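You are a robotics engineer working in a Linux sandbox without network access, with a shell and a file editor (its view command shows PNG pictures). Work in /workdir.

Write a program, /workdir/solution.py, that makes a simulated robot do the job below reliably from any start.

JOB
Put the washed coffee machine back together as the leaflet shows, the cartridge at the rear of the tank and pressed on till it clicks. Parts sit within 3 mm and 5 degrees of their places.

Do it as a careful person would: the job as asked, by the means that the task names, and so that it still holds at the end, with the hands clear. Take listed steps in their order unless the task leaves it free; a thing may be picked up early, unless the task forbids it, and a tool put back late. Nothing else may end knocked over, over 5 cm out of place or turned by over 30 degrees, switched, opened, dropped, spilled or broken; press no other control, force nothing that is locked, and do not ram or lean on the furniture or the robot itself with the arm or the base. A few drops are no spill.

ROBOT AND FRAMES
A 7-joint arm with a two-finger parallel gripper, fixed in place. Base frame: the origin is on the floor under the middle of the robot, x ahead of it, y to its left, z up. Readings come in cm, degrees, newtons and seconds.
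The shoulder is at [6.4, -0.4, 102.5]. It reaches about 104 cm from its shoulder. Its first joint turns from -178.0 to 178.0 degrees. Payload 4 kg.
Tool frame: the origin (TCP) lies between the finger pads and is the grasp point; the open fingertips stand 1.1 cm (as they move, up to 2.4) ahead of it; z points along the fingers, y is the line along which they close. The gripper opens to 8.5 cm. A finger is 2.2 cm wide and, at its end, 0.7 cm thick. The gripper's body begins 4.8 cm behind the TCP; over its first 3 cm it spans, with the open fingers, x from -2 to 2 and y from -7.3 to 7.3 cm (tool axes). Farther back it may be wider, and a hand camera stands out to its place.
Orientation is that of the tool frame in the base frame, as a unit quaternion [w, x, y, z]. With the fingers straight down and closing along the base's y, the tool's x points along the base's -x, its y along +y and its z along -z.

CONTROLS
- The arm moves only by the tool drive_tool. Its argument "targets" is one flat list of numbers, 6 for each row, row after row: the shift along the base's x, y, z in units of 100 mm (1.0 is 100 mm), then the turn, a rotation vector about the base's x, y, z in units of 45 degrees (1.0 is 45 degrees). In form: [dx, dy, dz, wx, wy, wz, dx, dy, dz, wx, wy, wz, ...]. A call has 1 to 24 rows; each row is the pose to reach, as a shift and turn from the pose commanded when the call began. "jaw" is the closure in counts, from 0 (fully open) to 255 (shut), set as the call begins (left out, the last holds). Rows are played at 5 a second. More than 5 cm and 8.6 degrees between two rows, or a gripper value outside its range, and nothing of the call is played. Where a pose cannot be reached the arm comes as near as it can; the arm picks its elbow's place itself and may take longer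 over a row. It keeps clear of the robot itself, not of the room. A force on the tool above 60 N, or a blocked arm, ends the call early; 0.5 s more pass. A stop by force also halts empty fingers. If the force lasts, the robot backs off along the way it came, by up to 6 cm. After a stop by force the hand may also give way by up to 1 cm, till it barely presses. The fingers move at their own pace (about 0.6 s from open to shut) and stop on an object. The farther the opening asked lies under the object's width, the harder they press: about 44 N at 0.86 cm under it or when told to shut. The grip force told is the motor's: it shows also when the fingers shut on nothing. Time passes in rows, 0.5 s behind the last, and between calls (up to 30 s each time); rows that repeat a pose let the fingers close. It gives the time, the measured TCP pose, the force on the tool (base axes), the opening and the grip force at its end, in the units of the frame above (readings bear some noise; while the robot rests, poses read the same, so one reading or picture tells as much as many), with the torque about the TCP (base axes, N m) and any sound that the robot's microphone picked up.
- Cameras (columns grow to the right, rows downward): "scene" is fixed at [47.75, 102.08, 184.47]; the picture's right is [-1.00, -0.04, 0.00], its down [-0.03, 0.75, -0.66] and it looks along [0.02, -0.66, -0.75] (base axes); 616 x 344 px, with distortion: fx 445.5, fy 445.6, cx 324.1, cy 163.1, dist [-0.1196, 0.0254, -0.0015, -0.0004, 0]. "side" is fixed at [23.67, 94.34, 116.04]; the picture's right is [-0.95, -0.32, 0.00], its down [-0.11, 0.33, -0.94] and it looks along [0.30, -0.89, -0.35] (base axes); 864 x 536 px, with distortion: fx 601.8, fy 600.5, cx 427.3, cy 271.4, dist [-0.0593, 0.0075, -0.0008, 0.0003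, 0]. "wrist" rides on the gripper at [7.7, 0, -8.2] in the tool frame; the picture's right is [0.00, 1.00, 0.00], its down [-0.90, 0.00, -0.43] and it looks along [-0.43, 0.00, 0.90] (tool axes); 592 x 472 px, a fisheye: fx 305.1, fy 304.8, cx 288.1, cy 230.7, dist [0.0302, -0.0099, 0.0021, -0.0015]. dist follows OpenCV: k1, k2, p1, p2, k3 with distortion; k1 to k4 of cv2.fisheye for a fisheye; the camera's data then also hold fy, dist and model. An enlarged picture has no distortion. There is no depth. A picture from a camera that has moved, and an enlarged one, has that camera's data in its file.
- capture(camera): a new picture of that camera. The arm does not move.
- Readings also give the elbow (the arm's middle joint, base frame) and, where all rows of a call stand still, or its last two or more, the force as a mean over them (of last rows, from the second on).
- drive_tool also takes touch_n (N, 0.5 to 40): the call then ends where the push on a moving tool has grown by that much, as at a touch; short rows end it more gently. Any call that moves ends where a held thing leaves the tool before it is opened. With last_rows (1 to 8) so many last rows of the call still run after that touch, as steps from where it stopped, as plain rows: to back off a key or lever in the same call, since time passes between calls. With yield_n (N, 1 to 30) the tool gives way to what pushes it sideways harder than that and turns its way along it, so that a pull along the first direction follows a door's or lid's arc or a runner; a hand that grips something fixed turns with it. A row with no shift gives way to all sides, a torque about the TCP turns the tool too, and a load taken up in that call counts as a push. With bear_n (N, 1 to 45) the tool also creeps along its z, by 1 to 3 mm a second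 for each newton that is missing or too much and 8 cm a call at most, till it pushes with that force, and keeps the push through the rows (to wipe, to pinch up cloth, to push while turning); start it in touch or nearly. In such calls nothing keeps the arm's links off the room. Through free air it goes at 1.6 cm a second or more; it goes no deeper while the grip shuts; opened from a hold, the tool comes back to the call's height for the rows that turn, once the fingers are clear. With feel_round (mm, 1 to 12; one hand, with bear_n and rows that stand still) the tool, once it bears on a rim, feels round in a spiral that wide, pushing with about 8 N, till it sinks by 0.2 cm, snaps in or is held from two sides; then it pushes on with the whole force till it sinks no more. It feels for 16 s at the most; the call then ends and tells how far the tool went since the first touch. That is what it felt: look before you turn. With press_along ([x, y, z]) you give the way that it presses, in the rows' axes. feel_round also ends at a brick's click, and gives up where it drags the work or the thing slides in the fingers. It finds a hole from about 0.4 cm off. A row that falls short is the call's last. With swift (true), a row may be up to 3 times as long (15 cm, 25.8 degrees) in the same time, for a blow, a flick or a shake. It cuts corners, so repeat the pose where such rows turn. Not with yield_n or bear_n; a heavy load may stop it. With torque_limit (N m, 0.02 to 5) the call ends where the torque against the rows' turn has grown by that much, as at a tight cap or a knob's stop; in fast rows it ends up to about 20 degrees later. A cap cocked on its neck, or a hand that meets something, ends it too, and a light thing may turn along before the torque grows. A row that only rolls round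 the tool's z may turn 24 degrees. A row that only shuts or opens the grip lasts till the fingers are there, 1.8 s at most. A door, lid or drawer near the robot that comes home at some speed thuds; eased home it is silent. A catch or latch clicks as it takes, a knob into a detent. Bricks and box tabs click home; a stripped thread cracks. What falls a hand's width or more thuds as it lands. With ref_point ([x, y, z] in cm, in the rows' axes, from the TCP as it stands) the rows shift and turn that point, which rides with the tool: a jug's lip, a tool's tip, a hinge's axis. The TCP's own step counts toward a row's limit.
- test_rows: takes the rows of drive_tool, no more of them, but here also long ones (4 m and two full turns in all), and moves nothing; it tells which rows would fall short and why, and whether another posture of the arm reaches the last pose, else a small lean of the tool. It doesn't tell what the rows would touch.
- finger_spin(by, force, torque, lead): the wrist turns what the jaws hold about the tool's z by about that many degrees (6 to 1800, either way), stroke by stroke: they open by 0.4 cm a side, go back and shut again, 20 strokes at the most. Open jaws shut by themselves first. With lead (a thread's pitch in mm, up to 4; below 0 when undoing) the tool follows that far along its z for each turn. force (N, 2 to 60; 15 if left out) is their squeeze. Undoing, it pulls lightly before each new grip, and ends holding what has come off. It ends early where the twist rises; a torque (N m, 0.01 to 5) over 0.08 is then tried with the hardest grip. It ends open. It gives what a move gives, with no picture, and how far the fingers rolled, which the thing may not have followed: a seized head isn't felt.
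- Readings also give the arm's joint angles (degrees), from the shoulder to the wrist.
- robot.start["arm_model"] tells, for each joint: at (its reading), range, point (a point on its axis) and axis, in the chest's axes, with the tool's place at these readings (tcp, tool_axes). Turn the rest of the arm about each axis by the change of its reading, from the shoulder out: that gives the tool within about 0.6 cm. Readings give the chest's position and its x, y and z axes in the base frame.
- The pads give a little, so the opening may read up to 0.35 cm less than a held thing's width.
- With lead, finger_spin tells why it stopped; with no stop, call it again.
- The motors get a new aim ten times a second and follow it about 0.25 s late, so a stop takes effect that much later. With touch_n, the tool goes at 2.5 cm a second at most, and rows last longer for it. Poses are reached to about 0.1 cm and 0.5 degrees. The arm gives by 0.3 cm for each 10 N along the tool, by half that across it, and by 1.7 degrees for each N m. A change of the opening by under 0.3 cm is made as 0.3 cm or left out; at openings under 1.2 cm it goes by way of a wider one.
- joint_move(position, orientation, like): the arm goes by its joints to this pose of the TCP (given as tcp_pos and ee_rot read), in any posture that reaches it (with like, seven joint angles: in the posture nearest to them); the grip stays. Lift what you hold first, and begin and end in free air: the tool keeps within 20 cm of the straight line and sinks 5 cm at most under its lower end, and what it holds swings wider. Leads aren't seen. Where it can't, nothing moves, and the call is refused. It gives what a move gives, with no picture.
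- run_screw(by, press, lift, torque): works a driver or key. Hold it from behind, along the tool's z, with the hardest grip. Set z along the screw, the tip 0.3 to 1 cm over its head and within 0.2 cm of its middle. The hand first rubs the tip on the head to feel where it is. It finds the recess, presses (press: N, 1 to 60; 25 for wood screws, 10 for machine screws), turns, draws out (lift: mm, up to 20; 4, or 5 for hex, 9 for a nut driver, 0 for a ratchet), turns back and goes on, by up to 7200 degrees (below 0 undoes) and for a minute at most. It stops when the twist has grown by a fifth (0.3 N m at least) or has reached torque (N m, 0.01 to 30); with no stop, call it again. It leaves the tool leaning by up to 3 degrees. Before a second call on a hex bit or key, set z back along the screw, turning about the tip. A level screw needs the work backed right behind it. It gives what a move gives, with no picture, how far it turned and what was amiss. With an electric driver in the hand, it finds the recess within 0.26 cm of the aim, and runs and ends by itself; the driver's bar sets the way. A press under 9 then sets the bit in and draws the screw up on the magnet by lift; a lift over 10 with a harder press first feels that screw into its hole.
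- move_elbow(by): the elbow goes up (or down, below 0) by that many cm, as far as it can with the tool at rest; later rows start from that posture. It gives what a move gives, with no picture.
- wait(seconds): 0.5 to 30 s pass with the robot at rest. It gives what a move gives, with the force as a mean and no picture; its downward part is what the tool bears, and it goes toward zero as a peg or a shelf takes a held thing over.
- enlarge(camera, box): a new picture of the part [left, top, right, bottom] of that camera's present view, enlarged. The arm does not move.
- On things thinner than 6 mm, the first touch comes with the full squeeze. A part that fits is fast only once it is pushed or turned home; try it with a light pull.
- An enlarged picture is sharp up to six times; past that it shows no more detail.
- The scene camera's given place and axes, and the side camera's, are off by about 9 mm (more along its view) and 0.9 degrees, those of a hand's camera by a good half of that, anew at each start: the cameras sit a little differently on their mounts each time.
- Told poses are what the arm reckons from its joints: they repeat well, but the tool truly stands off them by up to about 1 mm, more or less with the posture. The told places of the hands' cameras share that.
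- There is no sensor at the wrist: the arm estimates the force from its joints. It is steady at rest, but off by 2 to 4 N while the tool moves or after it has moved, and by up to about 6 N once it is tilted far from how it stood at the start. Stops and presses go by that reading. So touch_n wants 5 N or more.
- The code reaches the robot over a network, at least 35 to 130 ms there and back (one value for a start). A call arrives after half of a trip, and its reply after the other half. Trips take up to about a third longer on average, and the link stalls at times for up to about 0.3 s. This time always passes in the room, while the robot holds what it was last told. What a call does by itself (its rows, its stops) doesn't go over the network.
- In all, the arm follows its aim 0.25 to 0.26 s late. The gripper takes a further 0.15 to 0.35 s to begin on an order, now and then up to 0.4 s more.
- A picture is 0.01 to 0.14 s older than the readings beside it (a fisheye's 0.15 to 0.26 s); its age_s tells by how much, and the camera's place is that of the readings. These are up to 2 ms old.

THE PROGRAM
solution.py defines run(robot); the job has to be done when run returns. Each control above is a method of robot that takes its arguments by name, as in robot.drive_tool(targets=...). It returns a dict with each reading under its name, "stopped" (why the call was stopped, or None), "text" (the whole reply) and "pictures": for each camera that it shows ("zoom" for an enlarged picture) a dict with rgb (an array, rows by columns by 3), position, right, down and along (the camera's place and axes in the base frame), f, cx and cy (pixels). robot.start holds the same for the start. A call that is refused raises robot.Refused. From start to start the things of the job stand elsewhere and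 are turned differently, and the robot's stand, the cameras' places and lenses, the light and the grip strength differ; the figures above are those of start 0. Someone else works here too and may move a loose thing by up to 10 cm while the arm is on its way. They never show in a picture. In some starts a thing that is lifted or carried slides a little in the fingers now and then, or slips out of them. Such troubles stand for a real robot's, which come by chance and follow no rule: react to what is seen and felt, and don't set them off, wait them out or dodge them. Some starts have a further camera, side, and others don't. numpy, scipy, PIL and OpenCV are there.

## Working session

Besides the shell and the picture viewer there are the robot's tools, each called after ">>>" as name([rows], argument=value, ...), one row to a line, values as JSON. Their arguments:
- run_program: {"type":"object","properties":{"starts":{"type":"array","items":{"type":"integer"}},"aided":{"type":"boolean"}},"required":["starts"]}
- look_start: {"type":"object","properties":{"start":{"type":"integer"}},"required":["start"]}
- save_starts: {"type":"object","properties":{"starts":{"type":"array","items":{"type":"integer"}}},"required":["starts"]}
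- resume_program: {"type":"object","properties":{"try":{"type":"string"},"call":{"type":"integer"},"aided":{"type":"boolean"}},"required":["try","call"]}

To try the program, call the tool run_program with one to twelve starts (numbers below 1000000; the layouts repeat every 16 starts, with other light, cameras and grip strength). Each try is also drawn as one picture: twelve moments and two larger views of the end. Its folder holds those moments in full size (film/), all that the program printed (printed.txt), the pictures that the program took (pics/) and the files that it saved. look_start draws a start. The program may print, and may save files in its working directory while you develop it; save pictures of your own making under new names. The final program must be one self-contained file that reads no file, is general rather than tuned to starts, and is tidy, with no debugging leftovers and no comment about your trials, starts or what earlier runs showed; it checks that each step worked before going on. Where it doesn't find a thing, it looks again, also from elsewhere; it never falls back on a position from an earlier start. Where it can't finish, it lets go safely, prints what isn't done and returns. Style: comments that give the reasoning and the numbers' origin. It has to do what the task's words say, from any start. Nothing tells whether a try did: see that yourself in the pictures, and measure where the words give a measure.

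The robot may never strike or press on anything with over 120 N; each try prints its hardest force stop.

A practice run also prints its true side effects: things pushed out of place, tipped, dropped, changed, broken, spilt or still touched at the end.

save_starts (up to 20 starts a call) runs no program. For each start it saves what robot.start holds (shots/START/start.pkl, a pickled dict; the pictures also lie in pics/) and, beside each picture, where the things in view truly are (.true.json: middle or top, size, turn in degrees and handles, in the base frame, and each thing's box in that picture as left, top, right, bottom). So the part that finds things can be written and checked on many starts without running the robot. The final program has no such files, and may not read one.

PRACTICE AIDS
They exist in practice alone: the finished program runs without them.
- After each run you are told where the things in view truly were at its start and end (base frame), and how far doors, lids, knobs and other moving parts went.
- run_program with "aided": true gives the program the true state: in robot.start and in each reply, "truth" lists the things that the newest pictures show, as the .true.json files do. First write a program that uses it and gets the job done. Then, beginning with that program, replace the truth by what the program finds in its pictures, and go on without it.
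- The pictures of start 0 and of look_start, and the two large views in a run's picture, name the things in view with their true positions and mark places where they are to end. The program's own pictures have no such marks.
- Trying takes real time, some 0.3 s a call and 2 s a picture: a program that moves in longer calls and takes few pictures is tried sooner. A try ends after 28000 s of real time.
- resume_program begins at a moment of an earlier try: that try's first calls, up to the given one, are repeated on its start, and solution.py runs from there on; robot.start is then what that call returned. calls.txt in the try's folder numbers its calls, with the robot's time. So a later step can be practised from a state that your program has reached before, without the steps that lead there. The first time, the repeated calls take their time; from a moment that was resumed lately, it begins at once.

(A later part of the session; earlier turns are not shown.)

```bash
cd /workdir && cat src/c_vision.py
```

```text
from b_parts import *


# ----------------------------------------------------------------------------------------
# Pictures.
# ----------------------------------------------------------------------------------------
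def camera_pose(picture):
    return frame(picture['position'], picture['right'], picture['down'], picture['along'])


def lens_pixels(picture, points):
    """Where points, given in the camera's frame, fall in a picture that has lens distortion."""
    matrix = np.array([[picture['f'], 0, picture['cx']], [0, picture['fy'], picture['cy']], [0, 0, 1]])
    project = cv2.fisheye.projectPoints if picture['model'] == 'fisheye' else cv2.projectPoints
    points = np.ascontiguousarray(points, float).reshape(-1, 1, 3)
    return project(points, np.zeros(3), np.zeros(3), matrix, np.array(picture['dist'], float))[0][:, 0]


def sample(image, uv):
    """The image's values at the pixel positions in an array of rows by columns by 2."""
    uv = uv.astype(np.float32)
    return cv2.remap(image, uv[..., 0], uv[..., 1], cv2.INTER_LINEAR, borderMode=cv2.BORDER_REPLICATE)


def tones(rgb):
    """Log brightness, redness and blueness. A change of light or exposure only shifts these."""
    r, g, b = np.moveaxis(np.log(cv2.GaussianBlur(rgb.astype(np.float32), (0, 0), 1.0) + 8), -1, 0)
    return np.stack([(r + g + b) / 3, r - g, b - g], -1)


# How much the bare table varies in those three within a picture.
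TABLE_SPREAD = np.array([0.22, 0.025, 0.035], np.float32)


def table_likeness(tone, table):
    return np.exp(-0.5 * np.sum(((tone - table) / TABLE_SPREAD) ** 2, -1))


def table_tone(tone):
    """The commonest of the light ones among these tones: the floor and most parts are darker."""
    tone = tone[::len(tone) // 600 + 1]
    tone = tone[tone[:, 0] > np.percentile(tone[:, 0], 85) - 0.5]
    like = table_likeness(tone[:, None], tone)
    weights = like[like.sum(1).argmax()]
    return weights @ tone / weights.sum()


def find_table(pictures):
    """The table's frame: the rectangle of its size that covers most of what has its colour.
    That is the commonest light colour round the spot that the scene camera is aimed at."""
    span = np.arange(-170, 171.0)
    x, y = np.meshgrid(span, span)
    ground = np.stack([x, y, np.full_like(x, TABLE_HEIGHT)], -1)
    _, _, sight, eye = camera_pose(pictures['scene'])[:3].T
    aimed_at = np.linalg.norm(ground - eye - sight * (TABLE_HEIGHT - eye[2]) / sight[2], axis=-1) < 35
    evidence = np.zeros(x.shape, np.float32)
    for picture in (pictures['scene'], pictures['wrist']):
        local = apply(inv(camera_pose(picture)), ground)
        uv = lens_pixels(picture, local).reshape(*x.shape, 2)
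        seen = (local[..., 2] > 0.6 * np.linalg.norm(local, axis=-1)) & np.all(
            (uv > 0) & (uv < picture['rgb'].shape[1::-1]), -1)
        if seen[aimed_at].mean() > 0.25:
            tone = sample(tones(picture['rgb']), uv)
            # Things hide parts of the table, so another colour tells less than its own does.
            evidence += seen * (table_likeness(tone, table_tone(tone[seen & aimed_at])) - 0.15)
    best = (-np.inf, None)
    for yaw in range(0, 180, 2):
        turned = cv2.getRotationMatrix2D((170, 170), yaw, 1)
        cover = cv2.blur(cv2.warpAffine(evidence, turned, x.shape), tuple(2 * TABLE_HALF.astype(int) + 1))
        _, score, _, spot = cv2.minMaxLoc(cover)
        if score > best[0]:
            middle = cv2.invertAffineTransform(turned) @ [*spot, 1] - 170
            best = (score, shift(*middle, TABLE_HEIGHT) @ turn(Z, yaw))
    table = best[1]
    return table if table[:2, 1] @ table[:2, 3] > 0 else table @ turn(Z, 180)


class Camera:
    """The wrist camera. `mount` is how it truly sits against its told pose; see `fit`."""

    def __init__(self, robot, tool, table):
        self.robot, self.lens, self.table = robot, robot.start['pictures']['wrist'], table
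        self.on_tool = inv(tool) @ camera_pose(self.lens)
        self.mount = np.eye(4)

    def view(self, tool, opening, middle, radius):
        """An enlarged picture of the ball round `middle`, as far as the camera sees it."""
        local = apply(inv(tool @ self.on_tool), middle)
        size = np.array(self.lens['rgb'].shape[1::-1])
        half = np.clip(self.lens['f'] * np.arctan2(radius, np.linalg.norm(local)), 45, size[1] / 2 - 1)
        centre = np.clip(lens_pixels(self.lens, local)[0], half, size - half)
        box = [int(v) for v in (*(centre - half), *(centre + half))]
        picture = self.robot.enlarge(camera='wrist', box=box)['pictures']['zoom']
        return View(picture, self, tool, opening)


class View:
    """A picture without distortion, with the pose and opening that the hand had."""

    def __init__(self, picture, camera, tool, opening):
        self.rgb, self.camera, self.tool, self.maps = picture['rgb'], camera, tool, {}
        # The camera's told place is off against the TCP's by a millimetre or two that doesn't turn
        # with the hand, so it is reckoned from the TCP.
        self.told, self.f = camera_pose(picture), picture['f']
        self.told[:3, 3] = apply(tool, camera.on_tool[:3, 3])
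        self.centre = np.array([picture['cx'], picture['cy']])
        self.size = np.array(self.rgb.shape[1::-1])
        self.fingers = finger_model(round(opening, 1))
        # Bodies whose edges a search is to pass over.
        self.known = []

    @property
    def pose(self):
        return self.told @ self.camera.mount

    def light(self):
        """Log brightness makes edges in shade and in light alike; the offset holds the grain down."""
        return np.log(self.rgb.astype(np.float32) / 255 + 0.12)

    def tone(self):
        """The picture's tones less those of the table in it."""
        tone = tones(self.rgb)
        uv = np.stack(np.meshgrid(*[np.arange(4, size, 8) for size in self.size]), -1).reshape(-1, 2)
        table = self.camera.table
        spots = apply(inv(table), self.point_at(uv, table[2, 3]))
        uv = uv[np.all(np.abs(spots[:, :2]) < TABLE_HALF, 1)] if np.mean(np.abs(spots[:, :2]) < TABLE_HALF) > 0.6 else uv
        return tone - table_tone(tone[uv[:, 1], uv[:, 0]]).astype(np.float32)

    def point_at(self, uv, height):
        """Where the rays through these pixels reach that height."""
        pose = self.pose
        rays = (uv - self.centre) / self.f @ pose[:3, :2].T + pose[:3, 2]
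        return pose[:3, 3] + rays * (height - pose[2, 3]) / np.minimum(rays[..., 2:], -1e-3)

    def nears(self, body, more=0.0):
        """Whether the ball round a body, made larger by `more`, reaches into the picture."""
        middle = apply(body[1], body[0].middle)
        scale = self.scale(middle)
        off = np.abs(self.pixels(middle) - self.size / 2) - self.size / 2
        return scale < self.f / 3 and off.max() < (body[0].reach + more) * scale

    def pixels(self, points):
        local = apply(inv(self.pose), points)
        return local[..., :2] / np.maximum(local[..., 2:], 1e-3) * self.f + self.centre

    def scale(self, point):
        """Pixels to a centimetre at that point."""
        return self.f / max(apply(inv(self.pose), point)[2], 1e-3)

    def shows(self, points, bodies=()):
        """Which points are in the picture, and behind neither a finger nor a body (model, pose)."""
        uv = self.pixels(points)
        seen = np.all((uv > 3) & (uv < self.size - 4), 1)
        for model, pose in [(self.fingers, self.tool), *bodies]:
            back = inv(pose)
            seen[seen] = ~model.hides(apply(back, self.pose[:3, 3]), apply(back, points[seen]))
        return seen

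    def edges(self, body, others):
        """The body's visible edges, a point every 5 pixels: points and directions in its own frame."""
        model, pose = body
        middle = apply(pose, model.middle)
        contour = model.contour(apply(inv(pose), self.pose[:3, 3]), max(5 / self.scale(middle), model.reach / 60))
        seen = self.shows(apply(pose, contour['points']), [other for other in others if other is not body])
        return {key: value[seen] for key, value in contour.items()}

    def steps_across(self, uv, normals, reach):
        """The six strongest steps in colour along each normal: where (pixels), and how clear (0 to 1)."""
        offsets = np.arange(-reach, reach + 1.0)
        lines = uv[:, None] + offsets[:, None] * normals[:, None]
        beside = normals[:, None, ::-1] * [-1, 1]
        profile = sum(sample(self.light, lines + k * beside) for k in range(-2, 3)) / 5
        slope = np.linalg.norm(gaussian_filter1d(profile, 0.9, axis=1, order=1), axis=2)
        a, b, c = slope[:, :-2], slope[:, 1:-1], slope[:, 2:]
        peaks = np.where((b > a) & (b >= c), b, 0)
        places = offsets[1:-1] + np.clip(0.5 * (a - c) / np.minimum(a - 2 * b + c, -1e-9), -0.5, 0.5)
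        best = np.argsort(-peaks, 1)[:, :6]
        return np.take_along_axis(places, best, 1), np.take_along_axis(peaks, best, 1)


# ----------------------------------------------------------------------------------------
# Fitting a model's edges to pictures.
# ----------------------------------------------------------------------------------------
# The slope of log brightness, per pixel, at which an edge counts half: twice that of the grain.
FAINT_EDGE = 0.03
# A thing that is there has 0.6 to 0.9 of its edges borne out, a wrong guess mostly under 0.45.
GOOD, SURE, SEEN = 0.68, 0.58, 0.45


class Guess:
    """Bodies (model, pose) that move as one, and how far they may be off: `give` holds cm and
    degrees along and about the axes of the frame `about`, and `likely` such steps to other likely poses.
    `fit` corrects the poses, and sets `support` to the share of their edges that the pictures bear out."""

    def __init__(self, bodies, give, about, likely=()):
        self.bodies, self.give, self.about, self.likely = list(bodies), np.array(give, float), about, list(likely)
        self.motion, self.support, self.count = np.eye(4), 0.0, 0

    @property
    def pose(self):
        return self.bodies[0][1]

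    def move(self, motion):
        self.bodies = [(model, motion @ pose) for model, pose in self.bodies]
        self.about, self.motion = motion @ self.about, motion @ self.motion


def fit(views, guesses, others, spread=0.5, calibrate=False):
    """Moves the guesses till their edges lie on those in the pictures; `others` may hide them.
    `spread` is how far from its model edge a picture edge is looked for at first (cm). With
    `calibrate`, which takes views from several sides, the camera's mount and the height that
    all the guesses stand at are corrected too."""
    camera = views[0].camera
    # The mount is said to be off by about 0.5 cm and 0.5 degrees.
    give = np.concatenate([guess.give for guess in guesses] + [calibrate * np.r_[[0.6] * 6, 2.0]])
    weights, total = 1 / np.maximum(give, 1e-4) ** 2, np.zeros(len(give))
    for step, width in enumerate(np.geomspace(spread, 0.04, 4 + int(4 * spread ** 0.5 * (1 + calibrate)))):
        if step % 2 == 0:
            bodies = [body for guess in guesses for body in guess.bodies] + others
            edges = [(view, g, b, view.edges(body, bodies)) for view in views
                     for g, guess in enumerate(guesses) for b, body in enumerate(guess.bodies) if view.nears(body)]
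        rows = []
        for view, g, b, edge in edges:
            if len(edge['points']) > 3:
                own, common, *found = edge_rows(view, guesses[g].bodies[b][1], edge, guesses[g].about, width)
                slopes = np.zeros((len(own), len(give)))
                slopes[:, 6 * g:6 * g + 6], slopes[:, -7:] = own, common
                rows.append((slopes, *found, np.full(len(own), g)))
        if not rows:
            return
        slopes, offsets, strength, widths, owner = (np.concatenate(column) for column in zip(*rows))
        clear = strength ** 2 / (strength ** 2 + FAINT_EDGE ** 2)
        change = np.zeros(len(give))
        for _ in range(4):
            # Each point weighs the steps near it, strong ones more, against having no edge at all.
            nearness = np.exp(-0.5 * ((offsets - (slopes @ change)[:, None]) / widths[:, None]) ** 2)
            belief = clear * (1 + np.minimum(strength / 0.1, 2)) * nearness
            belief /= belief.sum(1, keepdims=True) + 0.15
            # Neighbouring points share their errors, so ten of them count as one.
            weighted = slopes.T / widths ** 2 / 10
            change = np.linalg.solve(weighted * belief.sum(1) @ slopes + np.diag(weights),
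                                     weighted @ np.sum(belief * offsets, 1) - weights * total)
        total += change
        borne_out = np.max(clear * nearness ** 0.5, 1)
        for g, guess in enumerate(guesses):
            guess.move(shift(0, 0, change[-1]) @ guess.about @ twist(change[6 * g:6 * g + 6]) @ inv(guess.about))
            guess.count = np.sum(owner == g)
            # A few points prove little: ten without an edge are counted in.
            guess.support = borne_out[owner == g].sum() / (guess.count + 10)
        if calibrate:
            camera.mount = camera.mount @ twist(change[-7:-1])


def refine(views, guess, others, spread):
    """The best of several fits of a guess. The first keeps to the nearest edges, as a wide search
    may slide onto a neighbouring line; the others have to do clearly better. While the fit is
    poor, more are begun at the likely poses, and to either side along each way that the guess may give."""
    steps = guess.likely + [sign * 1.5 * guess.give * axis for axis in np.eye(6)[guess.give > 0.1] for sign in (-1, 1)]
    best = None
    for count, (step, width) in enumerate([(np.zeros(6), 0.12), (np.zeros(6), spread)] + [(s, 0.25) for s in steps]):
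        if count > 1 and best.support > GOOD:
            break
        trial = copy.copy(guess)
        trial.move(guess.about @ twist(step) @ inv(guess.about))
        fit(views, [trial], others, width)
        if best is None or trial.support > best.support + 0.03:
            best = trial
    return best


def edge_rows(view, pose, edge, about, width):
    """For each edge point: how it moves across its edge with its body's pose, and with the mount
    and the height; the steps found across it (cm), their strengths, and the width they count in."""
    points = apply(pose, edge['points'])
    uv = view.pixels(points)
    tangent = unit(view.pixels(points + 0.01 * edge['tangent'] @ pose[:3, :3].T) - uv)
    normals = tangent[:, ::-1] * [-1, 1]
    local = apply(inv(view.pose), points)
    scale = view.f / local[:, 2]
    offsets, strength = view.steps_across(uv, normals, min(int(3 * width * scale.mean()) + 4, 120))
    across = np.column_stack([normals, -np.sum(normals * local[:, :2], 1) / local[:, 2]])
    turned = across @ (inv(about) @ view.pose)[:3, :3].T
    own = np.hstack([turned, np.radians(np.cross(apply(inv(about), points), turned))])
    common = np.column_stack([-across, -np.radians(np.cross(local, across)), across @ view.pose[2, :3]])
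    return own, common, offsets / scale[:, None], strength, np.maximum(width, 1 / scale)


# ----------------------------------------------------------------------------------------
# Searching pictures for a part.
# ----------------------------------------------------------------------------------------
# The parts' colours as ranges of the three tones less the table's, from pictures in varied light.
COLOURS = {
    'dark': [(-9, -0.6), (-0.09, 0.02), (-0.02, 0.2)],
    'brown': [(-9, -0.5), (0.08, 0.55), (-0.4, 0.02)],
    'gold': [(-9, 9), (0.05, 0.7), (-9, -0.45)],
    'red': [(-1.5, 9), (0.22, 9), (-0.15, 0.15)],
    'blue': [(-1.5, 9), (-9, -0.16), (0.2, 9)],
    'teal': [(-1.1, -0.3), (-0.25, -0.06), (0.03, 0.2)],
    'glass': [(-0.7, -0.1), (-0.14, -0.03), (0.0, 0.08)],
    'steel': [(-0.9, 9), (-0.06, 0.005), (0.025, 0.13)],
    'white': [(-0.7, 9), (-0.035, 0.005), (0.025, 0.08)],
    'paper': [(-1.5, 9), (-0.06, 0.03), (0.025, 0.13)],
}
DIRECTIONS = 8
# A search covers tiles of this many cells to either side; a cell is a 22nd of the part's reach.
TILE = 20


def colour_match(tone, colour):
    """1 inside the colour's ranges, falling to 0 a little outside them."""
    low, high = np.array(COLOURS[colour], np.float32).T
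    outside = np.maximum(low - tone, tone - high) / np.array([0.25, 0.03, 0.02], np.float32)
    return np.clip(1 - outside.max(-1), 0, 1)


def colour_support(views, body, others):
    """The share of the body's visible surface that has its colour in the pictures. Glass has it only
    with the table behind it."""
    model, pose = body
    points, face = model.surface(300)
    points, matches = apply(pose, points), [np.zeros(3)]
    for view in filter(lambda view: view.nears(body), views):
        seen = model.facing(apply(inv(pose), view.pose[:3, 3]))[face]
        seen[seen] = view.shows(points[seen], [body, *others])
        clear = seen & (model.colours[face] == 'glass')
        seen[clear] = view.shows(view.point_at(view.pixels(points[clear]), view.camera.table[2, 3]), others)
        tone = sample(view.tone, view.pixels(points)[None])[0]
        matches += [colour_match(tone[seen & (model.colours[face] == colour)], colour)
                    for colour in set(model.colours)]
    return float(np.concatenate(matches).mean())


def edge_directions(run):
    """The numbers of the maps for edges that run along these steps in a picture."""
    return np.round(np.arctan2(run[..., 0], -run[..., 1]) / np.pi * DIRECTIONS).astype(int) % DIRECTIONS


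def known_edges(view, size):
    """For each direction, where in the picture, shrunk to that size, the known bodies have an edge."""
    known = np.zeros((DIRECTIONS, *size[::-1]), bool)
    for body in filter(view.nears, view.known):
        edge = view.edges(body, view.known)
        uv, ahead = (view.pixels(apply(body[1], edge['points'] + step * edge['tangent'])) for step in (0, 0.01))
        column, row = (uv * size / view.size).astype(int).T
        known[edge_directions(ahead - uv), row, column] = True
    return maximum_filter(known, (3, 5, 5), mode=('wrap', 'constant', 'constant'))


def feature_maps(view, level):
    """The picture, shrunk by 2 ** (level / 2), as maps of how well each spot suits an edge of
    each direction, each colour, and the lack of each colour (0 to 100)."""
    if level not in view.maps:
        size = tuple(np.round(view.size / 2 ** (level / 2)).astype(int))
        light = cv2.resize(view.light, size, interpolation=cv2.INTER_AREA)
        gx, gy = (cv2.Sobel(light, cv2.CV_32F, *order) / 8 for order in ((1, 0), (0, 1)))
        power = np.sum(gx ** 2 + gy ** 2, -1)
        maps = []
        for angle in np.arange(DIRECTIONS) * np.pi / DIRECTIONS:
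            share = np.sum((gx * np.cos(angle) + gy * np.sin(angle)) ** 2, -1) / (power + 1e-9)
            edge = cv2.dilate(share ** 3 * power / (power + (1.5 * FAINT_EDGE) ** 2), np.ones((3, 3)))
            # Where there are edges all round, as in print, one more means little.
            maps.append(edge - 0.5 * cv2.blur(edge, (15, 15)))
        maps = list(np.where(known_edges(view, size), np.minimum(maps, 0.15), maps))
        tone = cv2.resize(view.tone, size, interpolation=cv2.INTER_AREA)
        colours = [colour_match(tone, colour) for colour in COLOURS]
        maps = (100 * np.clip(maps + colours + [1 - colour for colour in colours], 0, 1)).astype(np.uint8)
        view.maps[level] = np.pad(maps, ((0, 0), (2 * TILE + 1,) * 2, (2 * TILE + 1,) * 2), constant_values=20)
    return view.maps[level]


@functools.lru_cache(maxsize=None)
def template(model, direction):
    """A model as seen from a direction: 64 edge points, their directions, and 48 points for
    colour with their maps' numbers, the last 16 of them just outside the outline."""
    eye = model.middle + 6 * model.reach * unit(direction)
    contour = model.contour(eye, model.reach / 25)
    points, face = model.surface(400)
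    seen = model.facing(eye)[face] & ~model.hides(eye, points)
    beside = contour['points'] + contour['out'] * model.reach / 8
    free = ~model.hides(eye, beside + model.reach * unit(beside - eye) * 2)

    def evenly(among, count):
        return np.flatnonzero(among)[np.linspace(0, np.sum(among) - 1, count).astype(int)]

    edge, inside, outside = evenly(np.ones(len(free)), 64), evenly(seen, 32), evenly(free, 16)
    maps = [DIRECTIONS + list(COLOURS).index(model.colours[f]) for f in np.r_[face[inside], contour['face'][outside]]]
    return (contour['points'][edge], contour['tangent'][edge], np.concatenate([points[inside], beside[outside]]),
            np.array(maps) + len(COLOURS) * (np.arange(48) >= 32))


def tile_scores(view, model, poses, cell, tile):
    """Slides the pictures of a model at these poses, which share their middle, by up to `tile` steps
    of about a cell each way. Returns the scores by pose, row and column, and the step in pixels."""
    middle = apply(poses[0], model.middle)
    level = max(0, round(2 * np.log2(cell * view.scale(middle))))
    maps, zoom = feature_maps(view, level), 2 ** (level / 2)
    sights = np.einsum('nji,j->ni', poses[:, :3, :3], unit(view.pose[:3, 3] - middle))
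    points, tangents, spots, spot_maps = (np.array(column) for column in zip(
        *[template(model, tuple(sight)) for sight in np.round(3 * sights)]))

    def pixels(local):
        return view.pixels(local @ poses[:, :3, :3].transpose(0, 2, 1) + poses[:, None, :3, 3])

    edge_maps = edge_directions(pixels(points + 0.01 * tangents) - pixels(points))
    windows = np.lib.stride_tricks.sliding_window_view(maps, (2 * tile + 1,) * 2, axis=(1, 2))
    corner = np.round((pixels(np.concatenate([points, spots], 1)) + 0.5) / zoom + 2 * TILE - tile + 0.5).astype(int)
    corner = np.clip(corner, 0, np.array(windows.shape[2:0:-1]) - 1)
    return windows[np.hstack([edge_maps, spot_maps]), corner[..., 1], corner[..., 0]].sum(1, dtype=np.uint16), zoom


def match_tile(view, model, poses, cell):
    """The best score and pose of a model that is slid over a level tile."""
    middle = apply(poses[0], model.middle)
    scores, zoom = tile_scores(view, model, poses, cell, TILE)
    best, row, column = np.unravel_index(scores.argmax(), scores.shape)
    found = view.point_at(view.pixels(middle) + zoom * (np.array([column, row]) - TILE), middle[2])
    return int(scores.max()), shift(found - middle) @ poses[best]


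def search(views, part, rests, around, radius, table):
    """Rough poses of a part resting on the table within the radius, the best first."""
    model = part.model
    cell = max(model.reach / 22, 0.17)
    pitch = 1.8 * TILE * cell
    span = np.arange(-np.ceil(radius / pitch - 0.5), np.ceil(radius / pitch - 0.5) + 1) * pitch
    found = []
    for rest in rests:
        # Turning an upright part by a turn that leaves it the same shows nothing new.
        turns = part.turns if abs(rest[2, 2]) > 0.99 else 1
        turned = np.array([turn(Z, yaw) @ rest for yaw in (np.arange(0, 360 / turns, 7.5) if turns else [0])])
        for x, y in itertools.product(span, span):
            spot = apply(inv(table), around)[:2] + (x, y)
            if np.hypot(x, y) < radius + pitch / 2 and np.all(np.abs(spot) < TABLE_HALF + pitch / 4):
                poses = shift(apply(table, (*spot, 0))) @ turned
                middle = apply(poses[0], model.middle)
                found += [match_tile(view, model, poses, cell) for view in views
                          if view.nears((model, poses[0]), pitch / 2 - model.reach)
                          and view.scale(middle) * cell > 0.7]
    return [pose for _, pose in sorted(found, key=lambda match: -match[0])]


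@functools.lru_cache(maxsize=None)
def all_turns(part):
    """A part, with its middle on the origin, turned every way in steps of about 15 degrees."""
    slants = np.degrees(np.arccos(np.linspace(1, -1, 190)))
    return np.array([turn(Z, 137.5 * k) @ turn(Y, slant) @ turn(Z, spin) @ shift(-part.model.middle)
                     for k, slant in enumerate(slants) for spin in (np.arange(0, 360 / part.turns, 15) if part.turns else [0])])


def search_anyhow(views, part, around, radius, others, height):
    """Rough poses of a part that lies on or in other things, within the radius; the best first.
    Neither its height nor its tilt is known, so space is searched cube by cube in all views together."""
    model, turned, found = part.model, all_turns(part), []
    cell, points = model.reach / 14, model.surface(40)[0]
    cube = cell * (np.indices((15, 15, 15)).reshape(3, -1).T - 7)
    count = int(np.ceil(radius / (15 * cell) - 0.5))

    def gaps(spots):
        return np.min([body.distance(apply(inv(place), spots)) for body, place in others], 0)

    for centre in around + 15 * cell * (np.indices((2 * count + 1,) * 3).reshape(3, -1).T - count):
        seeing = [view for view in views if view.nears((model, shift(centre - model.middle)), -model.reach / 2)]
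        if len(seeing) < 2 or gaps(centre[None])[0] > 2 * model.reach:
            continue
        spots = centre + cube
        spots = spots[(spots[:, 2] > height + 0.3) & (np.abs(gaps(spots) - model.reach / 2) < model.reach / 2 + 1)]
        for poses in np.array_split(shift(centre) @ turned, len(turned) // 190) if len(spots) else []:
            total = 0
            for view in seeing:
                scores, zoom = tile_scores(view, model, poses, cell, 12)
                column, row = np.clip(np.round((view.pixels(spots) - view.pixels(centre)) / zoom).astype(int) + 12, 0, 24).T
                total = total + scores[:, row, column] / np.float32(len(seeing))
            found += [(total[k].max(), shift(spots[total[k].argmax()] - centre) @ poses[k])
                      for k in np.argsort(-total.max(1))[:12]]
    for _, pose in sorted(found, key=lambda match: -match[0]):
        surface = apply(pose, points)
        if surface[:, 2].min() > height - 3 * cell and abs(gaps(surface).min()) < 3 * cell:
            yield pose
```

```bash
cd /workdir && cat src/g_look.py
```

```text
from f_plan import *


# ----------------------------------------------------------------------------------------
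# Looking about.
# ----------------------------------------------------------------------------------------
# A thing that is there shows its colour on half its surface or more.
COLOURED = 0.4
# A push that has grown by this much (N) on the way down means that something is in the way.
BUMP = 12.0
# So few points of its edges, under half of what a small part has in full view, tell nothing about a thing.
FEW = 55


def upright(model, pose):
    """A level frame under a body's middle, to turn it about."""
    return shift(*apply(pose, model.middle)[:2], apply(pose, model.points)[:, 2].min())


def offset(model, a, b, turns=1):
    """How far apart two poses of a model are: its middle (cm) and its turn (degrees)."""
    angle = np.linalg.norm(rotvec(a @ inv(b))) if turns else angle_between(a[:3, 2], b[:3, 2])
    return np.linalg.norm(apply(a, model.middle) - apply(b, model.middle)), angle


def lack(sights, count):
    """For each line of sight, by what share `count` of it falls short of the best line's."""
    ways, index = np.unique(np.round(sights, 2), axis=0, return_inverse=True)
    counts = np.array([count(way) for way in ways])
    return (1 - counts / max(counts.max(), 1))[index]


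class Lookout:
    """Carries the hand about, and keeps the scene true to what the wrist camera shows."""

    def __init__(self, robot):
        self.arm = Arm(robot)
        self.scene = Scene(find_table(robot.start['pictures']))
        self.camera = Camera(robot, self.arm.pose, self.scene.table)
        # The part in the hand, the tool's pose in its frame, and the width it is held by.
        self.held, self.grip, self.width = None, None, None
        # Things that have to be looked for, each with the point where it was last.
        self.lost = {}
        # For each part, its poses in the frames of the holders that it may have slipped into.
        self.holders = {name: {} for name in PARTS}
        # For each thing, the poses where it seemed to be till a closer look.
        self.mirages = {name: [] for name in PARTS}
        # The parts whose ends have yet to be told apart, and whether the hand has met something.
        self.untold, self.bumped = set(), False

    # ------------------------------------------------------------------ getting about
    def balls(self, opening=None):
        balls = hand_balls(round(opening or self.arm.opening, 1))
        if self.held:
            points = apply(inv(self.grip), PARTS[self.held].model.surface(200)[0])
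            balls = np.concatenate([balls, np.column_stack([points, np.full(len(points), 0.1)])])
        return balls

    def in_hand(self):
        return [(PARTS[self.held].model, self.arm.pose @ inv(self.grip))] if self.held else []

    def feel_held(self):
        """Notices by the fingers' opening that the part has slipped out."""
        if self.held and self.arm.opening < max(self.width - 0.6, 0.08):
            (model, pose), name = self.in_hand()[0], self.held
            self.held, self.lost[name] = None, apply(pose, model.middle)
            self.arm.open_to(self.width + 0.3)
            raise Trouble(f'the {name} has slipped out of the fingers')

    @property
    def least(self):
        """How high the hand passes over the bare table. A part is carried low, so that it doesn't
        fall far if it slips. Else the hand stays over the loose parts (12 cm), and till the leaflet
        is found over that too (26 cm)."""
        return self.scene.height + (29 if 'leaflet' not in self.scene.poses else 3 if self.held and not self.lost else 13)

    def travel(self, goal, opening=None, watch=()):
        """Goes up, over and, by feel, down to a pose. Before it goes down it sets the fingers and
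        checks that the things in `watch` are still in their places."""
        arm, may_rise = self.arm, True
        hands = [self.balls(width) for width in (np.linspace(arm.opening, opening, 4) if opening else [None])]
        # The arm picks its elbow's place as it rises, so the swing is worked out again up there.
        for legs_left in range(8, -1, -1):
            way = route(arm, self.scene, goal, hands, self.least, may_rise and legs_left, self.held, legs_left > 3)
            if way is None:
                self.scene.failed.append(goal)
                self.edge_away()
                raise Trouble('there is no free way for the arm')
            up, angles, down = way
            if len(up) > 1:
                may_rise = arm.play(paced(up))
            else:
                may_rise = arm.swing(angles, arm.forward(angles[-1:])[0] if down is None else down[0])
            self.feel_held()
            if arm.stopped or not (may_rise or len(up) > 1):
                raise self.bump(goal, f'the arm was stopped on its way: {arm.stopped or "out of reach"}')
            if len(up) == 1 and down is not None:
                break
        if opening:
            arm.open_to(opening)
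            if arm.opening > opening + 0.4:
                arm.open_to(arm.opening + 1)
                raise self.bump(goal, 'there is something between the fingers')
        if watch:
            self.confirm(watch)
        if not arm.play([*paced(down), goal] if len(down) > 1 else [goal], touch_n=BUMP):
            self.feel_held()
            arm.glide(shift(0, 0, 2) @ arm.pose)
            raise self.bump(goal, 'the hand met something on its way down')
        self.feel_held()

    def edge_away(self):
        """Moves the hand by 2 cm: up, back or aside, whichever way has the most room."""
        arm = self.arm
        ways = [Z, -arm.pose[:3, 2], *(unit(radial(side) + Z / 3) for side in range(0, 360, 45))]
        poses = np.array([[shift(far * way) @ arm.pose for far in (1, 2)] for way in ways])
        room = self.scene.clearance(arm_balls(arm, poses, self.balls())).sum(1)
        arm.glide(poses[room.argmax(), 1], touch_n=BUMP)

    def bump(self, goal, message):
        """The trouble of a hand that didn't get to its goal. Things near it are then in doubt."""
        self.scene.failed.append(goal)
        self.bumped = True
        for name, pose in self.scene.poses.items():
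            if name not in self.scene.bases and np.linalg.norm((pose - self.arm.pose)[:2, 3]) < 25:
                self.lose(name)
        return Trouble(message)

    def view(self, middle, radius):
        return self.camera.view(self.arm.pose, self.arm.opening, middle, radius)

    def looks_steeply(self):
        """Whether the camera looks down enough to tell how far from it a thing stands."""
        return angle_between(self.arm.pose[:3, :3] @ SIGHT, -Z) < 45

    def look_from(self, target, distance, radius, cost):
        """A view of a target from the best place at that distance; `cost` rates poses and lines of sight."""
        opening = None if self.held else FULL_OPENING
        for distance in distance + np.arange(0, 25, 6):
            poses, strain, sights = viewpoints(self.arm, self.scene, self.camera, target, distance, self.balls(opening))
            low = self.scene.too_low(placed(poses, self.balls(opening)), self.least)
            if len(poses):
                best = np.argmin(strain + cost(poses, sights) + low)
                self.travel(poses[best], opening if self.arm.opening < 8 else None)
                return self.view(target, radius)
        raise Trouble('there is no place to look from')

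    def look_down(self, target, distance, radius):
        return self.look_from(target, distance, radius, lambda poses, sights: angle_between(sights, -Z) / 20)

    def in_sight(self, eye, points, name):
        """Which of these points of a thing no other thing hides from that eye."""
        return ~np.any([model.hides(*(apply(inv(pose), spots) for spots in (eye, points))) for model, pose in self.others(name)], 0)

    def look_round(self, target, distance, radius, count, earlier=(), apart=40, of=None):
        """The earlier views and so many more, from sides that far apart (degrees) and with the hand turned
        differently. With `of`, a part's name and pose, they are from where other things hide little of it."""
        views = list(earlier)

        def sameness(poses, sights):
            cost = angle_between(sights, -Z) / 40
            if of:
                points = apply(of[1], PARTS[of[0]].model.surface(60)[0])
                cost = cost + 6 * lack(sights, lambda way: self.in_sight(target - distance * way, points, of[0]).sum())
            if views:
                sides = np.min([angle_between(sights, target - view.pose[:3, 3]) for view in views], 0)
                turns = np.min([angle_between(poses[:, :3, 1], view.tool[:3, 1]) for view in views], 0)
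                cost = cost - 2.5 * (np.minimum(sides / apart, 1) + np.minimum(turns / 70, 1))
            return cost

        for _ in range(count):
            views.append(self.look_from(target, distance, radius, sameness))
        return views

    def sweep(self, depth=-9):
        """Five views along the table, that far behind its middle line, and one towards its back."""
        table = self.scene.table
        start = np.sign(apply(inv(table), self.arm.pose[:3, 3])[0] or 1)
        shots = [((start * x, depth, 0), 54, 28, -Z) for x in (44, 22, 0, -22, -44)] + [((5, 15, 8), 62, 45, (0, 0.6, -0.8))]
        return [self.look_from(apply(table, target), distance, radius, lambda poses, sights: (
            angle_between(sights, table[:3, :3] @ way) / 12 + angle_between(poses[:, :3, 1], table[:3, 0]) / 40))
            for target, distance, radius, way in shots]

    # ------------------------------------------------------------------ finding things
    def guess(self, name, pose=None, loose=1.0):
        """A thing, with what is in it, as it may have moved on the table or in its holder."""
        scene, model = self.scene, PARTS[name].model
        known = scene.poses.get(name, pose)
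        pose = known if pose is None else pose
        bodies = [(model, pose)] + [(body, pose @ inv(known) @ place) for body, place in scene.bodies(scene.group(name)[1:])]
        if name == 'scoop' and name in scene.bases:
            # Its round handle lets it turn anyhow. It is top-heavy, and leans to any side as far as its
            # hole lets it: by 10 degrees in the block.
            lean = 10 if scene.bases[name] == 'block' else 0
            upright_again = np.degrees(np.cross(pose[:3, 2], Z))
            likely = [np.r_[0, 0, 0, upright_again + lean * radial(side)] for side in range(0, 360 if lean else 1, 40)]
            likely += [np.r_[0, 0, 0, upright_again * (not lean) + spin * Z] for spin in np.outer(range(30, 181, 30), (1, -1)).flat]
            give = [0.2, 0.2, 0.02, 7, 7, 20] if lean else [0.2, 0.2, 0.3, 3, 3, 20]
            return Guess(bodies, give, shift(apply(pose, 1.4 * Z)), likely)
        if scene.bases.get(name) == 'block':
            return Guess(bodies, [0.2, 0.2, 0.02, 4, 4, 0], shift(apply(pose, 1.4 * Z)))
        if name in scene.bases:
            return Guess(bodies, [0.3, 0.3, 0.3, 3, 3, 5 * bool(PARTS[name].turns)], upright(model, pose))
        spin = min(8, 50 / model.reach) * loose
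        if name in scene.perched:
            return Guess(bodies, [0.6 * loose] * 3 + [spin] * 3, pose @ shift(model.middle))
        if name == 'scoop' and 'block' in scene.poses and PARTS['block'].model.distance(
                apply(inv(scene.poses['block']) @ pose, model.points)).min() < 0.3:
            # Its bowl may lie on the block's foot, 0.4 cm up, with the tip of its handle on the table.
            return Guess(bodies, [loose, loose, 0, 3, 3, spin], shift(pose[:3, 3]))
        return Guess(bodies, [loose, loose, 0, 0, 0, spin], upright(model, pose))

    def others(self, name):
        """The bodies that may hide a thing."""
        groups = [part for thing in (name, *self.lost) for part in self.scene.group(thing)]
        return self.scene.bodies(without=groups) + self.in_hand()

    def edge_count(self, name, views):
        """How many points of a thing's edges the views can show."""
        return sum(len(view.edges(self.scene.bodies([name])[0], self.others(name))['points']) for view in views)

    def proof(self, views, guess, others, least=SURE):
        """How much speaks for a fitted guess: 0 unless a view has most of it, and its edges and
        colour are there; else the more, the more of its edges are."""
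        model, pose = guess.bodies[0]
        points = apply(pose, model.surface(60)[0])
        if (guess.support < least or max(view.shows(points).mean() for view in views) < 0.6
                or colour_support(views, guess.bodies[0], others + guess.bodies[1:]) < COLOURED):
            return 0
        return (guess.support - SEEN) * np.sqrt(guess.count)

    def find(self, name, views, around, radius, rests, least=SURE):
        """Searches the views for a thing, and enters it in the scene if it is there. It is taken to be
        on the table in one of these rests or, if none are given, to lie anyhow on other things."""
        scene, part, others = self.scene, PARTS[name], self.others(name)
        model, tried, most, best = part.model, [], 0, None
        scene.perched = scene.perched - {name} if rests else scene.perched | {name}

        def among(pose, poses):
            return any(np.less(offset(model, pose, other, part.turns), (1.2, 15)).all() for other in poses)

        for rough in (search(views, part, rests, around, radius, scene.table) if rests
                      else search_anyhow(views, part, around, radius, others, scene.height)):
            points = apply(rough, model.surface(60)[0])
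            if among(rough, tried) or any(
                    np.mean(body.distance(apply(inv(place), points)) < 0) > 0.2 for body, place in others):
                continue
            # The block's ends differ only while the pipe stands in it. Else the least turn is the likeliest.
            ends = sorted(rough @ part.likenesses(), key=lambda end: offset(model, end, scene.poses.get(name, rough))[1])
            for pose in ends[:2 if 'pipe' in scene.group(name)[1:] else 1]:
                guess = self.guess(name, pose)
                # A fit that is half way there is given more steps.
                for _ in range(3):
                    before = guess.support
                    fit(views, [guess], others, max(0.9, model.reach / 18))
                    if not max(0.33, before + 0.03) < guess.support < 0.7:
                        break
                proof = self.proof(views, guess, others, least)
                if proof > most and not among(guess.pose, self.mirages[name]):
                    most, best = proof, guess.pose
            tried += [rough, guess.pose]
            if len(tried) >= (8 if most else 24) * (1 if rests else 3):
                break
        if most:
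            scene.move(name, best @ inv(scene.poses.setdefault(name, best)))
            self.lost.pop(name, None)
            if part.mark:
                self.untold.add(name)
        return bool(most)

    def find_again(self, name, views, around, radius, rests):
        """Finds a lost thing. In one view a small part can be mistaken for the edges of others, so
        unless it is just where it was, it has to be found in two closer views from other sides too."""
        scene, part = self.scene, PARTS[name]
        before = scene.poses.get(name)
        for view in views:
            view.known, view.maps = self.others(name), {}
        for _ in range(3):
            if not self.find(name, views, around, radius, rests):
                break
            pose = scene.poses[name]
            if name not in ORDER or (before is not None and np.less(offset(part.model, before, pose, part.turns), (0.4, 6)).all()):
                return True
            self.lost[name] = middle = apply(pose, part.model.middle)
            reach = part.model.reach
            close = self.look_round(middle, 24 + reach, 4 + reach, 2, views[:1], 35 if rests else 18, (name, pose))[1:]
            # Close up, faint inner edges count too, so less support has to do.
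            if self.find(name, close, middle, 0, rests, least=0.49):
                return True
            self.mirages[name].append(scene.remove(name))
        return False

    def find_in_holder(self, name, views):
        """Checks whether a part is in a place that it was taken from or was being put into."""
        scene = self.scene
        for base, place in self.holders[name].items():
            scene.poses[name], scene.bases[name] = scene.poses[base] @ place, base
            others = self.others(name)
            guess = refine(views, self.guess(name), others, 0.5)
            if self.proof(views, guess, others):
                scene.poses[name] = guess.pose
                del self.lost[name]
                return True
            scene.remove(name)
        return False

    def tell_ends(self, name):
        """Looks at the mark of a part whose ends are much alike, and turns its pose round if need be:
        in light and shade alike, the tank's spigot is redder than its floor by 0.1 or more, and so is the
        outlet's nozzle than its socket. Where the mark can't be seen, as in a tank on its side, the ends
        stay untold."""
        model, pose = self.scene.bodies([name])[0]
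        points, face = model.surface(4000)
        marked = np.flatnonzero(model.colours[face] == PARTS[name].mark)
        points, face = points[marked], face[marked]
        flip = shift(model.middle) @ turn(Z, 180) @ shift(-model.middle)
        middle, distance, eyes = apply(pose, model.middle), 28, []

        def visible(eye, pose):
            local = apply(inv(pose), eye)
            facing = model.normals[face] @ unit(local - points.mean(0)) > 0.2
            return facing & ~model.hides(local, points) & self.in_sight(eye, apply(pose, points), name)

        def hidden(poses, sights):
            again = sum(angle_between(sights, middle - eye) < 15 for eye in eyes)
            return 3 * again + 6 * lack(sights, lambda way: min(
                visible(middle - distance * way, pose @ end).sum() for end in (np.eye(4), flip)))

        for _ in range(3):
            view = self.look_from(middle, distance, model.reach + 2, hidden)
            eyes.append(view.pose[:3, 3])
            self.refit(name, [view])
            tones_seen = []
            for end in (self.scene.poses[name], self.scene.poses[name] @ flip):
                spots = apply(end, points[visible(eyes[-1], end)])
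                spots = spots[view.shows(spots)]
                tones_seen.append(sample(view.tone, view.pixels(spots)[None])[0, :, 1].mean() if len(spots) else np.nan)
            if abs(tones_seen[0] - tones_seen[1]) > 0.07:
                self.scene.poses[name] = self.scene.poses[name] @ (flip if tones_seen[0] < tones_seen[1] else np.eye(4))
                self.untold.remove(name)
                return

    def refit(self, name, views, spread=0.6):
        """Corrects a thing's pose by these views; tells how far it was off (cm)."""
        guess, before = refine(views, self.guess(name, loose=0.5), self.others(name), spread), self.scene.poses[name]
        if guess.count < FEW:
            return 0
        if guess.support < SEEN:
            self.lose(name)
            raise Trouble(f'the {name} is not where it was')
        self.scene.move(name, guess.motion)
        far, angle = offset(PARTS[name].model, before, guess.pose, PARTS[name].turns)
        return far + np.radians(angle) * PARTS[name].model.reach

    def lose(self, name):
        """Marks a thing as lost, and for a part in a holder that one too."""
        scene = self.scene
        for thing in filter(None, (scene.bases.get(name), name)):
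            self.lost[thing] = apply(scene.poses[thing], PARTS[thing].model.middle)

    def confirm(self, names):
        """Checks, from where the hand is, those of these things that it has well in view, and in
        one wide picture the other loose things beside which it is to go down."""
        scene, eye = self.scene, self.arm.pose @ self.camera.on_tool
        names = dict.fromkeys(scene.bases.get(name, name) for name in names)
        for name in names:
            model, pose = scene.bodies([name])[0]
            middle = apply(pose, model.middle)
            if angle_between(apply(inv(eye), middle), Z) < 40 and self.refit(
                    name, [self.view(middle, model.reach + 3)], 0.8) > 1.2:
                raise Trouble(f'the {name} has been moved')
        wide = self.view(apply(eye, 10 * Z), 99)
        for name in [name for name in scene.poses if name not in (*names, *scene.bases, 'leaflet')]:
            (model, pose), others, guess = scene.bodies([name])[0], self.others(name), self.guess(name, loose=0.3)
            near = np.linalg.norm((pose - self.arm.pose)[:2, 3]) < 22 + model.reach
            if near and wide.nears((model, pose)) and wide.shows(apply(pose, model.surface(60)[0]), others).mean() > 0.5:
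                fit([wide], [guess], others, 0.25)
                # Where a thing has gone, shadows and the like bear out a quarter of its edges at the most.
                if guess.count > 40 and guess.support < 0.28:
                    self.lose(name)
                    raise Trouble(f'the {name} is not where it was')

    def survey(self):
        """Finds all the things, and with them how the camera sits on its mount."""
        scene, middle = self.scene, self.scene.table[:3, 3]
        scene.poses, scene.bases, self.lost = {}, {}, {}
        views = self.sweep()
        self.guess_mount(views)
        for name in ('leaflet', 'machine'):
            if not self.find(name, views, middle, 70, PARTS[name].rests[:1]):
                self.lost[name] = middle
        self.find_lost()
        close = self.calibrate()
        # The pipe and the tube dry in the block, and are looked for as one with it.
        scene.poses.update(block=np.eye(4), pipe=BLOCK_HOLES['pipe'], tube=BLOCK_HOLES['tube'])
        scene.bases.update(pipe='block', tube='block')
        self.lost = {name: middle for name in ['block', *ORDER] if name not in scene.bases}
        # The more things are known, seen from near and far, the more exactly they give the mount;
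        # and with a better mount, more of them are found.
        self.align(views + close)
        for _ in range(2):
            if [name for name in list(self.lost) if self.find(name, views, middle, 70, PARTS[name].rests[:1])]:
                self.align(views + close)
        edges = Guess([(TABLE_TOP, scene.table)], [2, 2, 0, 0, 0, 2], scene.table)
        fit(views, [edges], scene.bodies(), 2.0)
        if edges.support > SEEN:
            scene.table[:] = edges.pose

    def guess_mount(self, views):
        """A first fit of the camera's mount, to what is most like the machine. With the mount as it is
        told, the views may disagree by half a centimetre, and then they bear nothing out."""
        scene, machine = self.scene, PARTS['machine']
        best = (SURE, np.eye(4), scene.height)
        for rough in search(views, machine, machine.rests, scene.table[:3, 3], 70, scene.table)[:5]:
            guess, self.camera.mount = self.guess('machine', rough), np.eye(4)
            fit(views, [guess], [], 1.2, calibrate=True)
            if guess.support > best[0]:
                best = (guess.support, self.camera.mount, guess.pose[2, 3])
        _, self.camera.mount, scene.table[2, 3] = best

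    def align(self, views):
        """Fits the camera's mount and all the known things together."""
        names = [name for name in self.scene.poses if name not in (*self.scene.bases, *self.lost)]
        guesses = [self.guess(name, loose=0.5) for name in names]
        fit(views, guesses, [], 0.3, calibrate=True)
        for name, guess in zip(names, guesses):
            self.scene.move(name, guess.motion)
        self.scene.table[2, 3] = self.scene.poses['machine'][2, 3]

    def calibrate(self):
        """Fits the camera's mount to five views of the machine, and returns these."""
        scene, mount = self.scene, self.camera.mount
        for _ in range(3):
            views = self.look_round(apply(scene.poses['machine'], 8 * Z), 36, 17, 5)
            guess = Guess(scene.bodies(['machine']), [1, 1, 0, 0, 0, 3], scene.poses['machine'])
            fit(views, [guess], [], 0.8, calibrate=True)
            # Had it been moved in between, no one pose would suit nearly all of its edges.
            if guess.support > 0.7:
                scene.table[2, 3] = guess.pose[2, 3]
                scene.poses['machine'] = guess.pose
                return views
            self.camera.mount = mount
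            self.lost['machine'] = guess.pose[:3, 3]
            self.find_lost()
        raise Trouble("the machine's pictures don't agree with each other")

    def look_for(self, name, around):
        """Looks for a thing on the table round its last place, from above and from two sides; then closely in
        its holders; then on top of what stands there; then all over the table and the machine. Tells whether it is found."""
        scene, part, reach = self.scene, PARTS[name], PARTS[name].model.reach

        def in_holders():
            poses = [scene.poses[base] @ place for base, place in self.holders[name].items()]
            return any(self.find_in_holder(name, self.look_round(apply(pose, part.model.middle), 24 + reach, 4 + reach, 2, of=(name, pose)))
                       for pose in poses if np.linalg.norm((pose[:3, 3] - around)[:2]) < 15)

        def on_things(place, apart):
            middle = place + 12 * Z
            return name in ORDER and self.find_again(name, self.look_round(middle, 38, 17, 3, apart=apart), middle, 15, [])

        def on_table(depth):
            return self.find_again(name, self.sweep(depth), scene.table[:3, 3], 70, part.rests)

        views = [self.look_down(around, 38 + reach, 16 + reach)]
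        if self.find_in_holder(name, views) or self.find_again(name, views, around, 14, part.rests):
            return True
        views = self.look_round(around, 44, 26, 2, views)
        # Only steep views show the inside of the tank, only slanted ones what lies under the basket.
        return (self.find_in_holder(name, views) or self.find_again(name, views, around, 24, part.rests)
                or in_holders() or on_things(around, 20) or on_table(-14)
                or on_things(scene.poses.get('machine', scene.table)[:3, 3], 45) or on_table(6))

    def find_lost(self):
        scene = self.scene
        while self.lost:
            name, around = next(iter(self.lost.items()))
            if name in scene.bases:
                around, base = scene.poses[name][:3, 3], scene.bases[name]
                self.holders[name][base] = inv(scene.poses[base]) @ scene.remove(name)
            self.mirages[name] = []
            if not self.look_for(name, np.r_[around[:2], scene.height]):
                del self.lost[name]
                scene.remove(name)
                if name != 'leaflet':
                    raise Missing(f'the {name} is nowhere to be seen')
```

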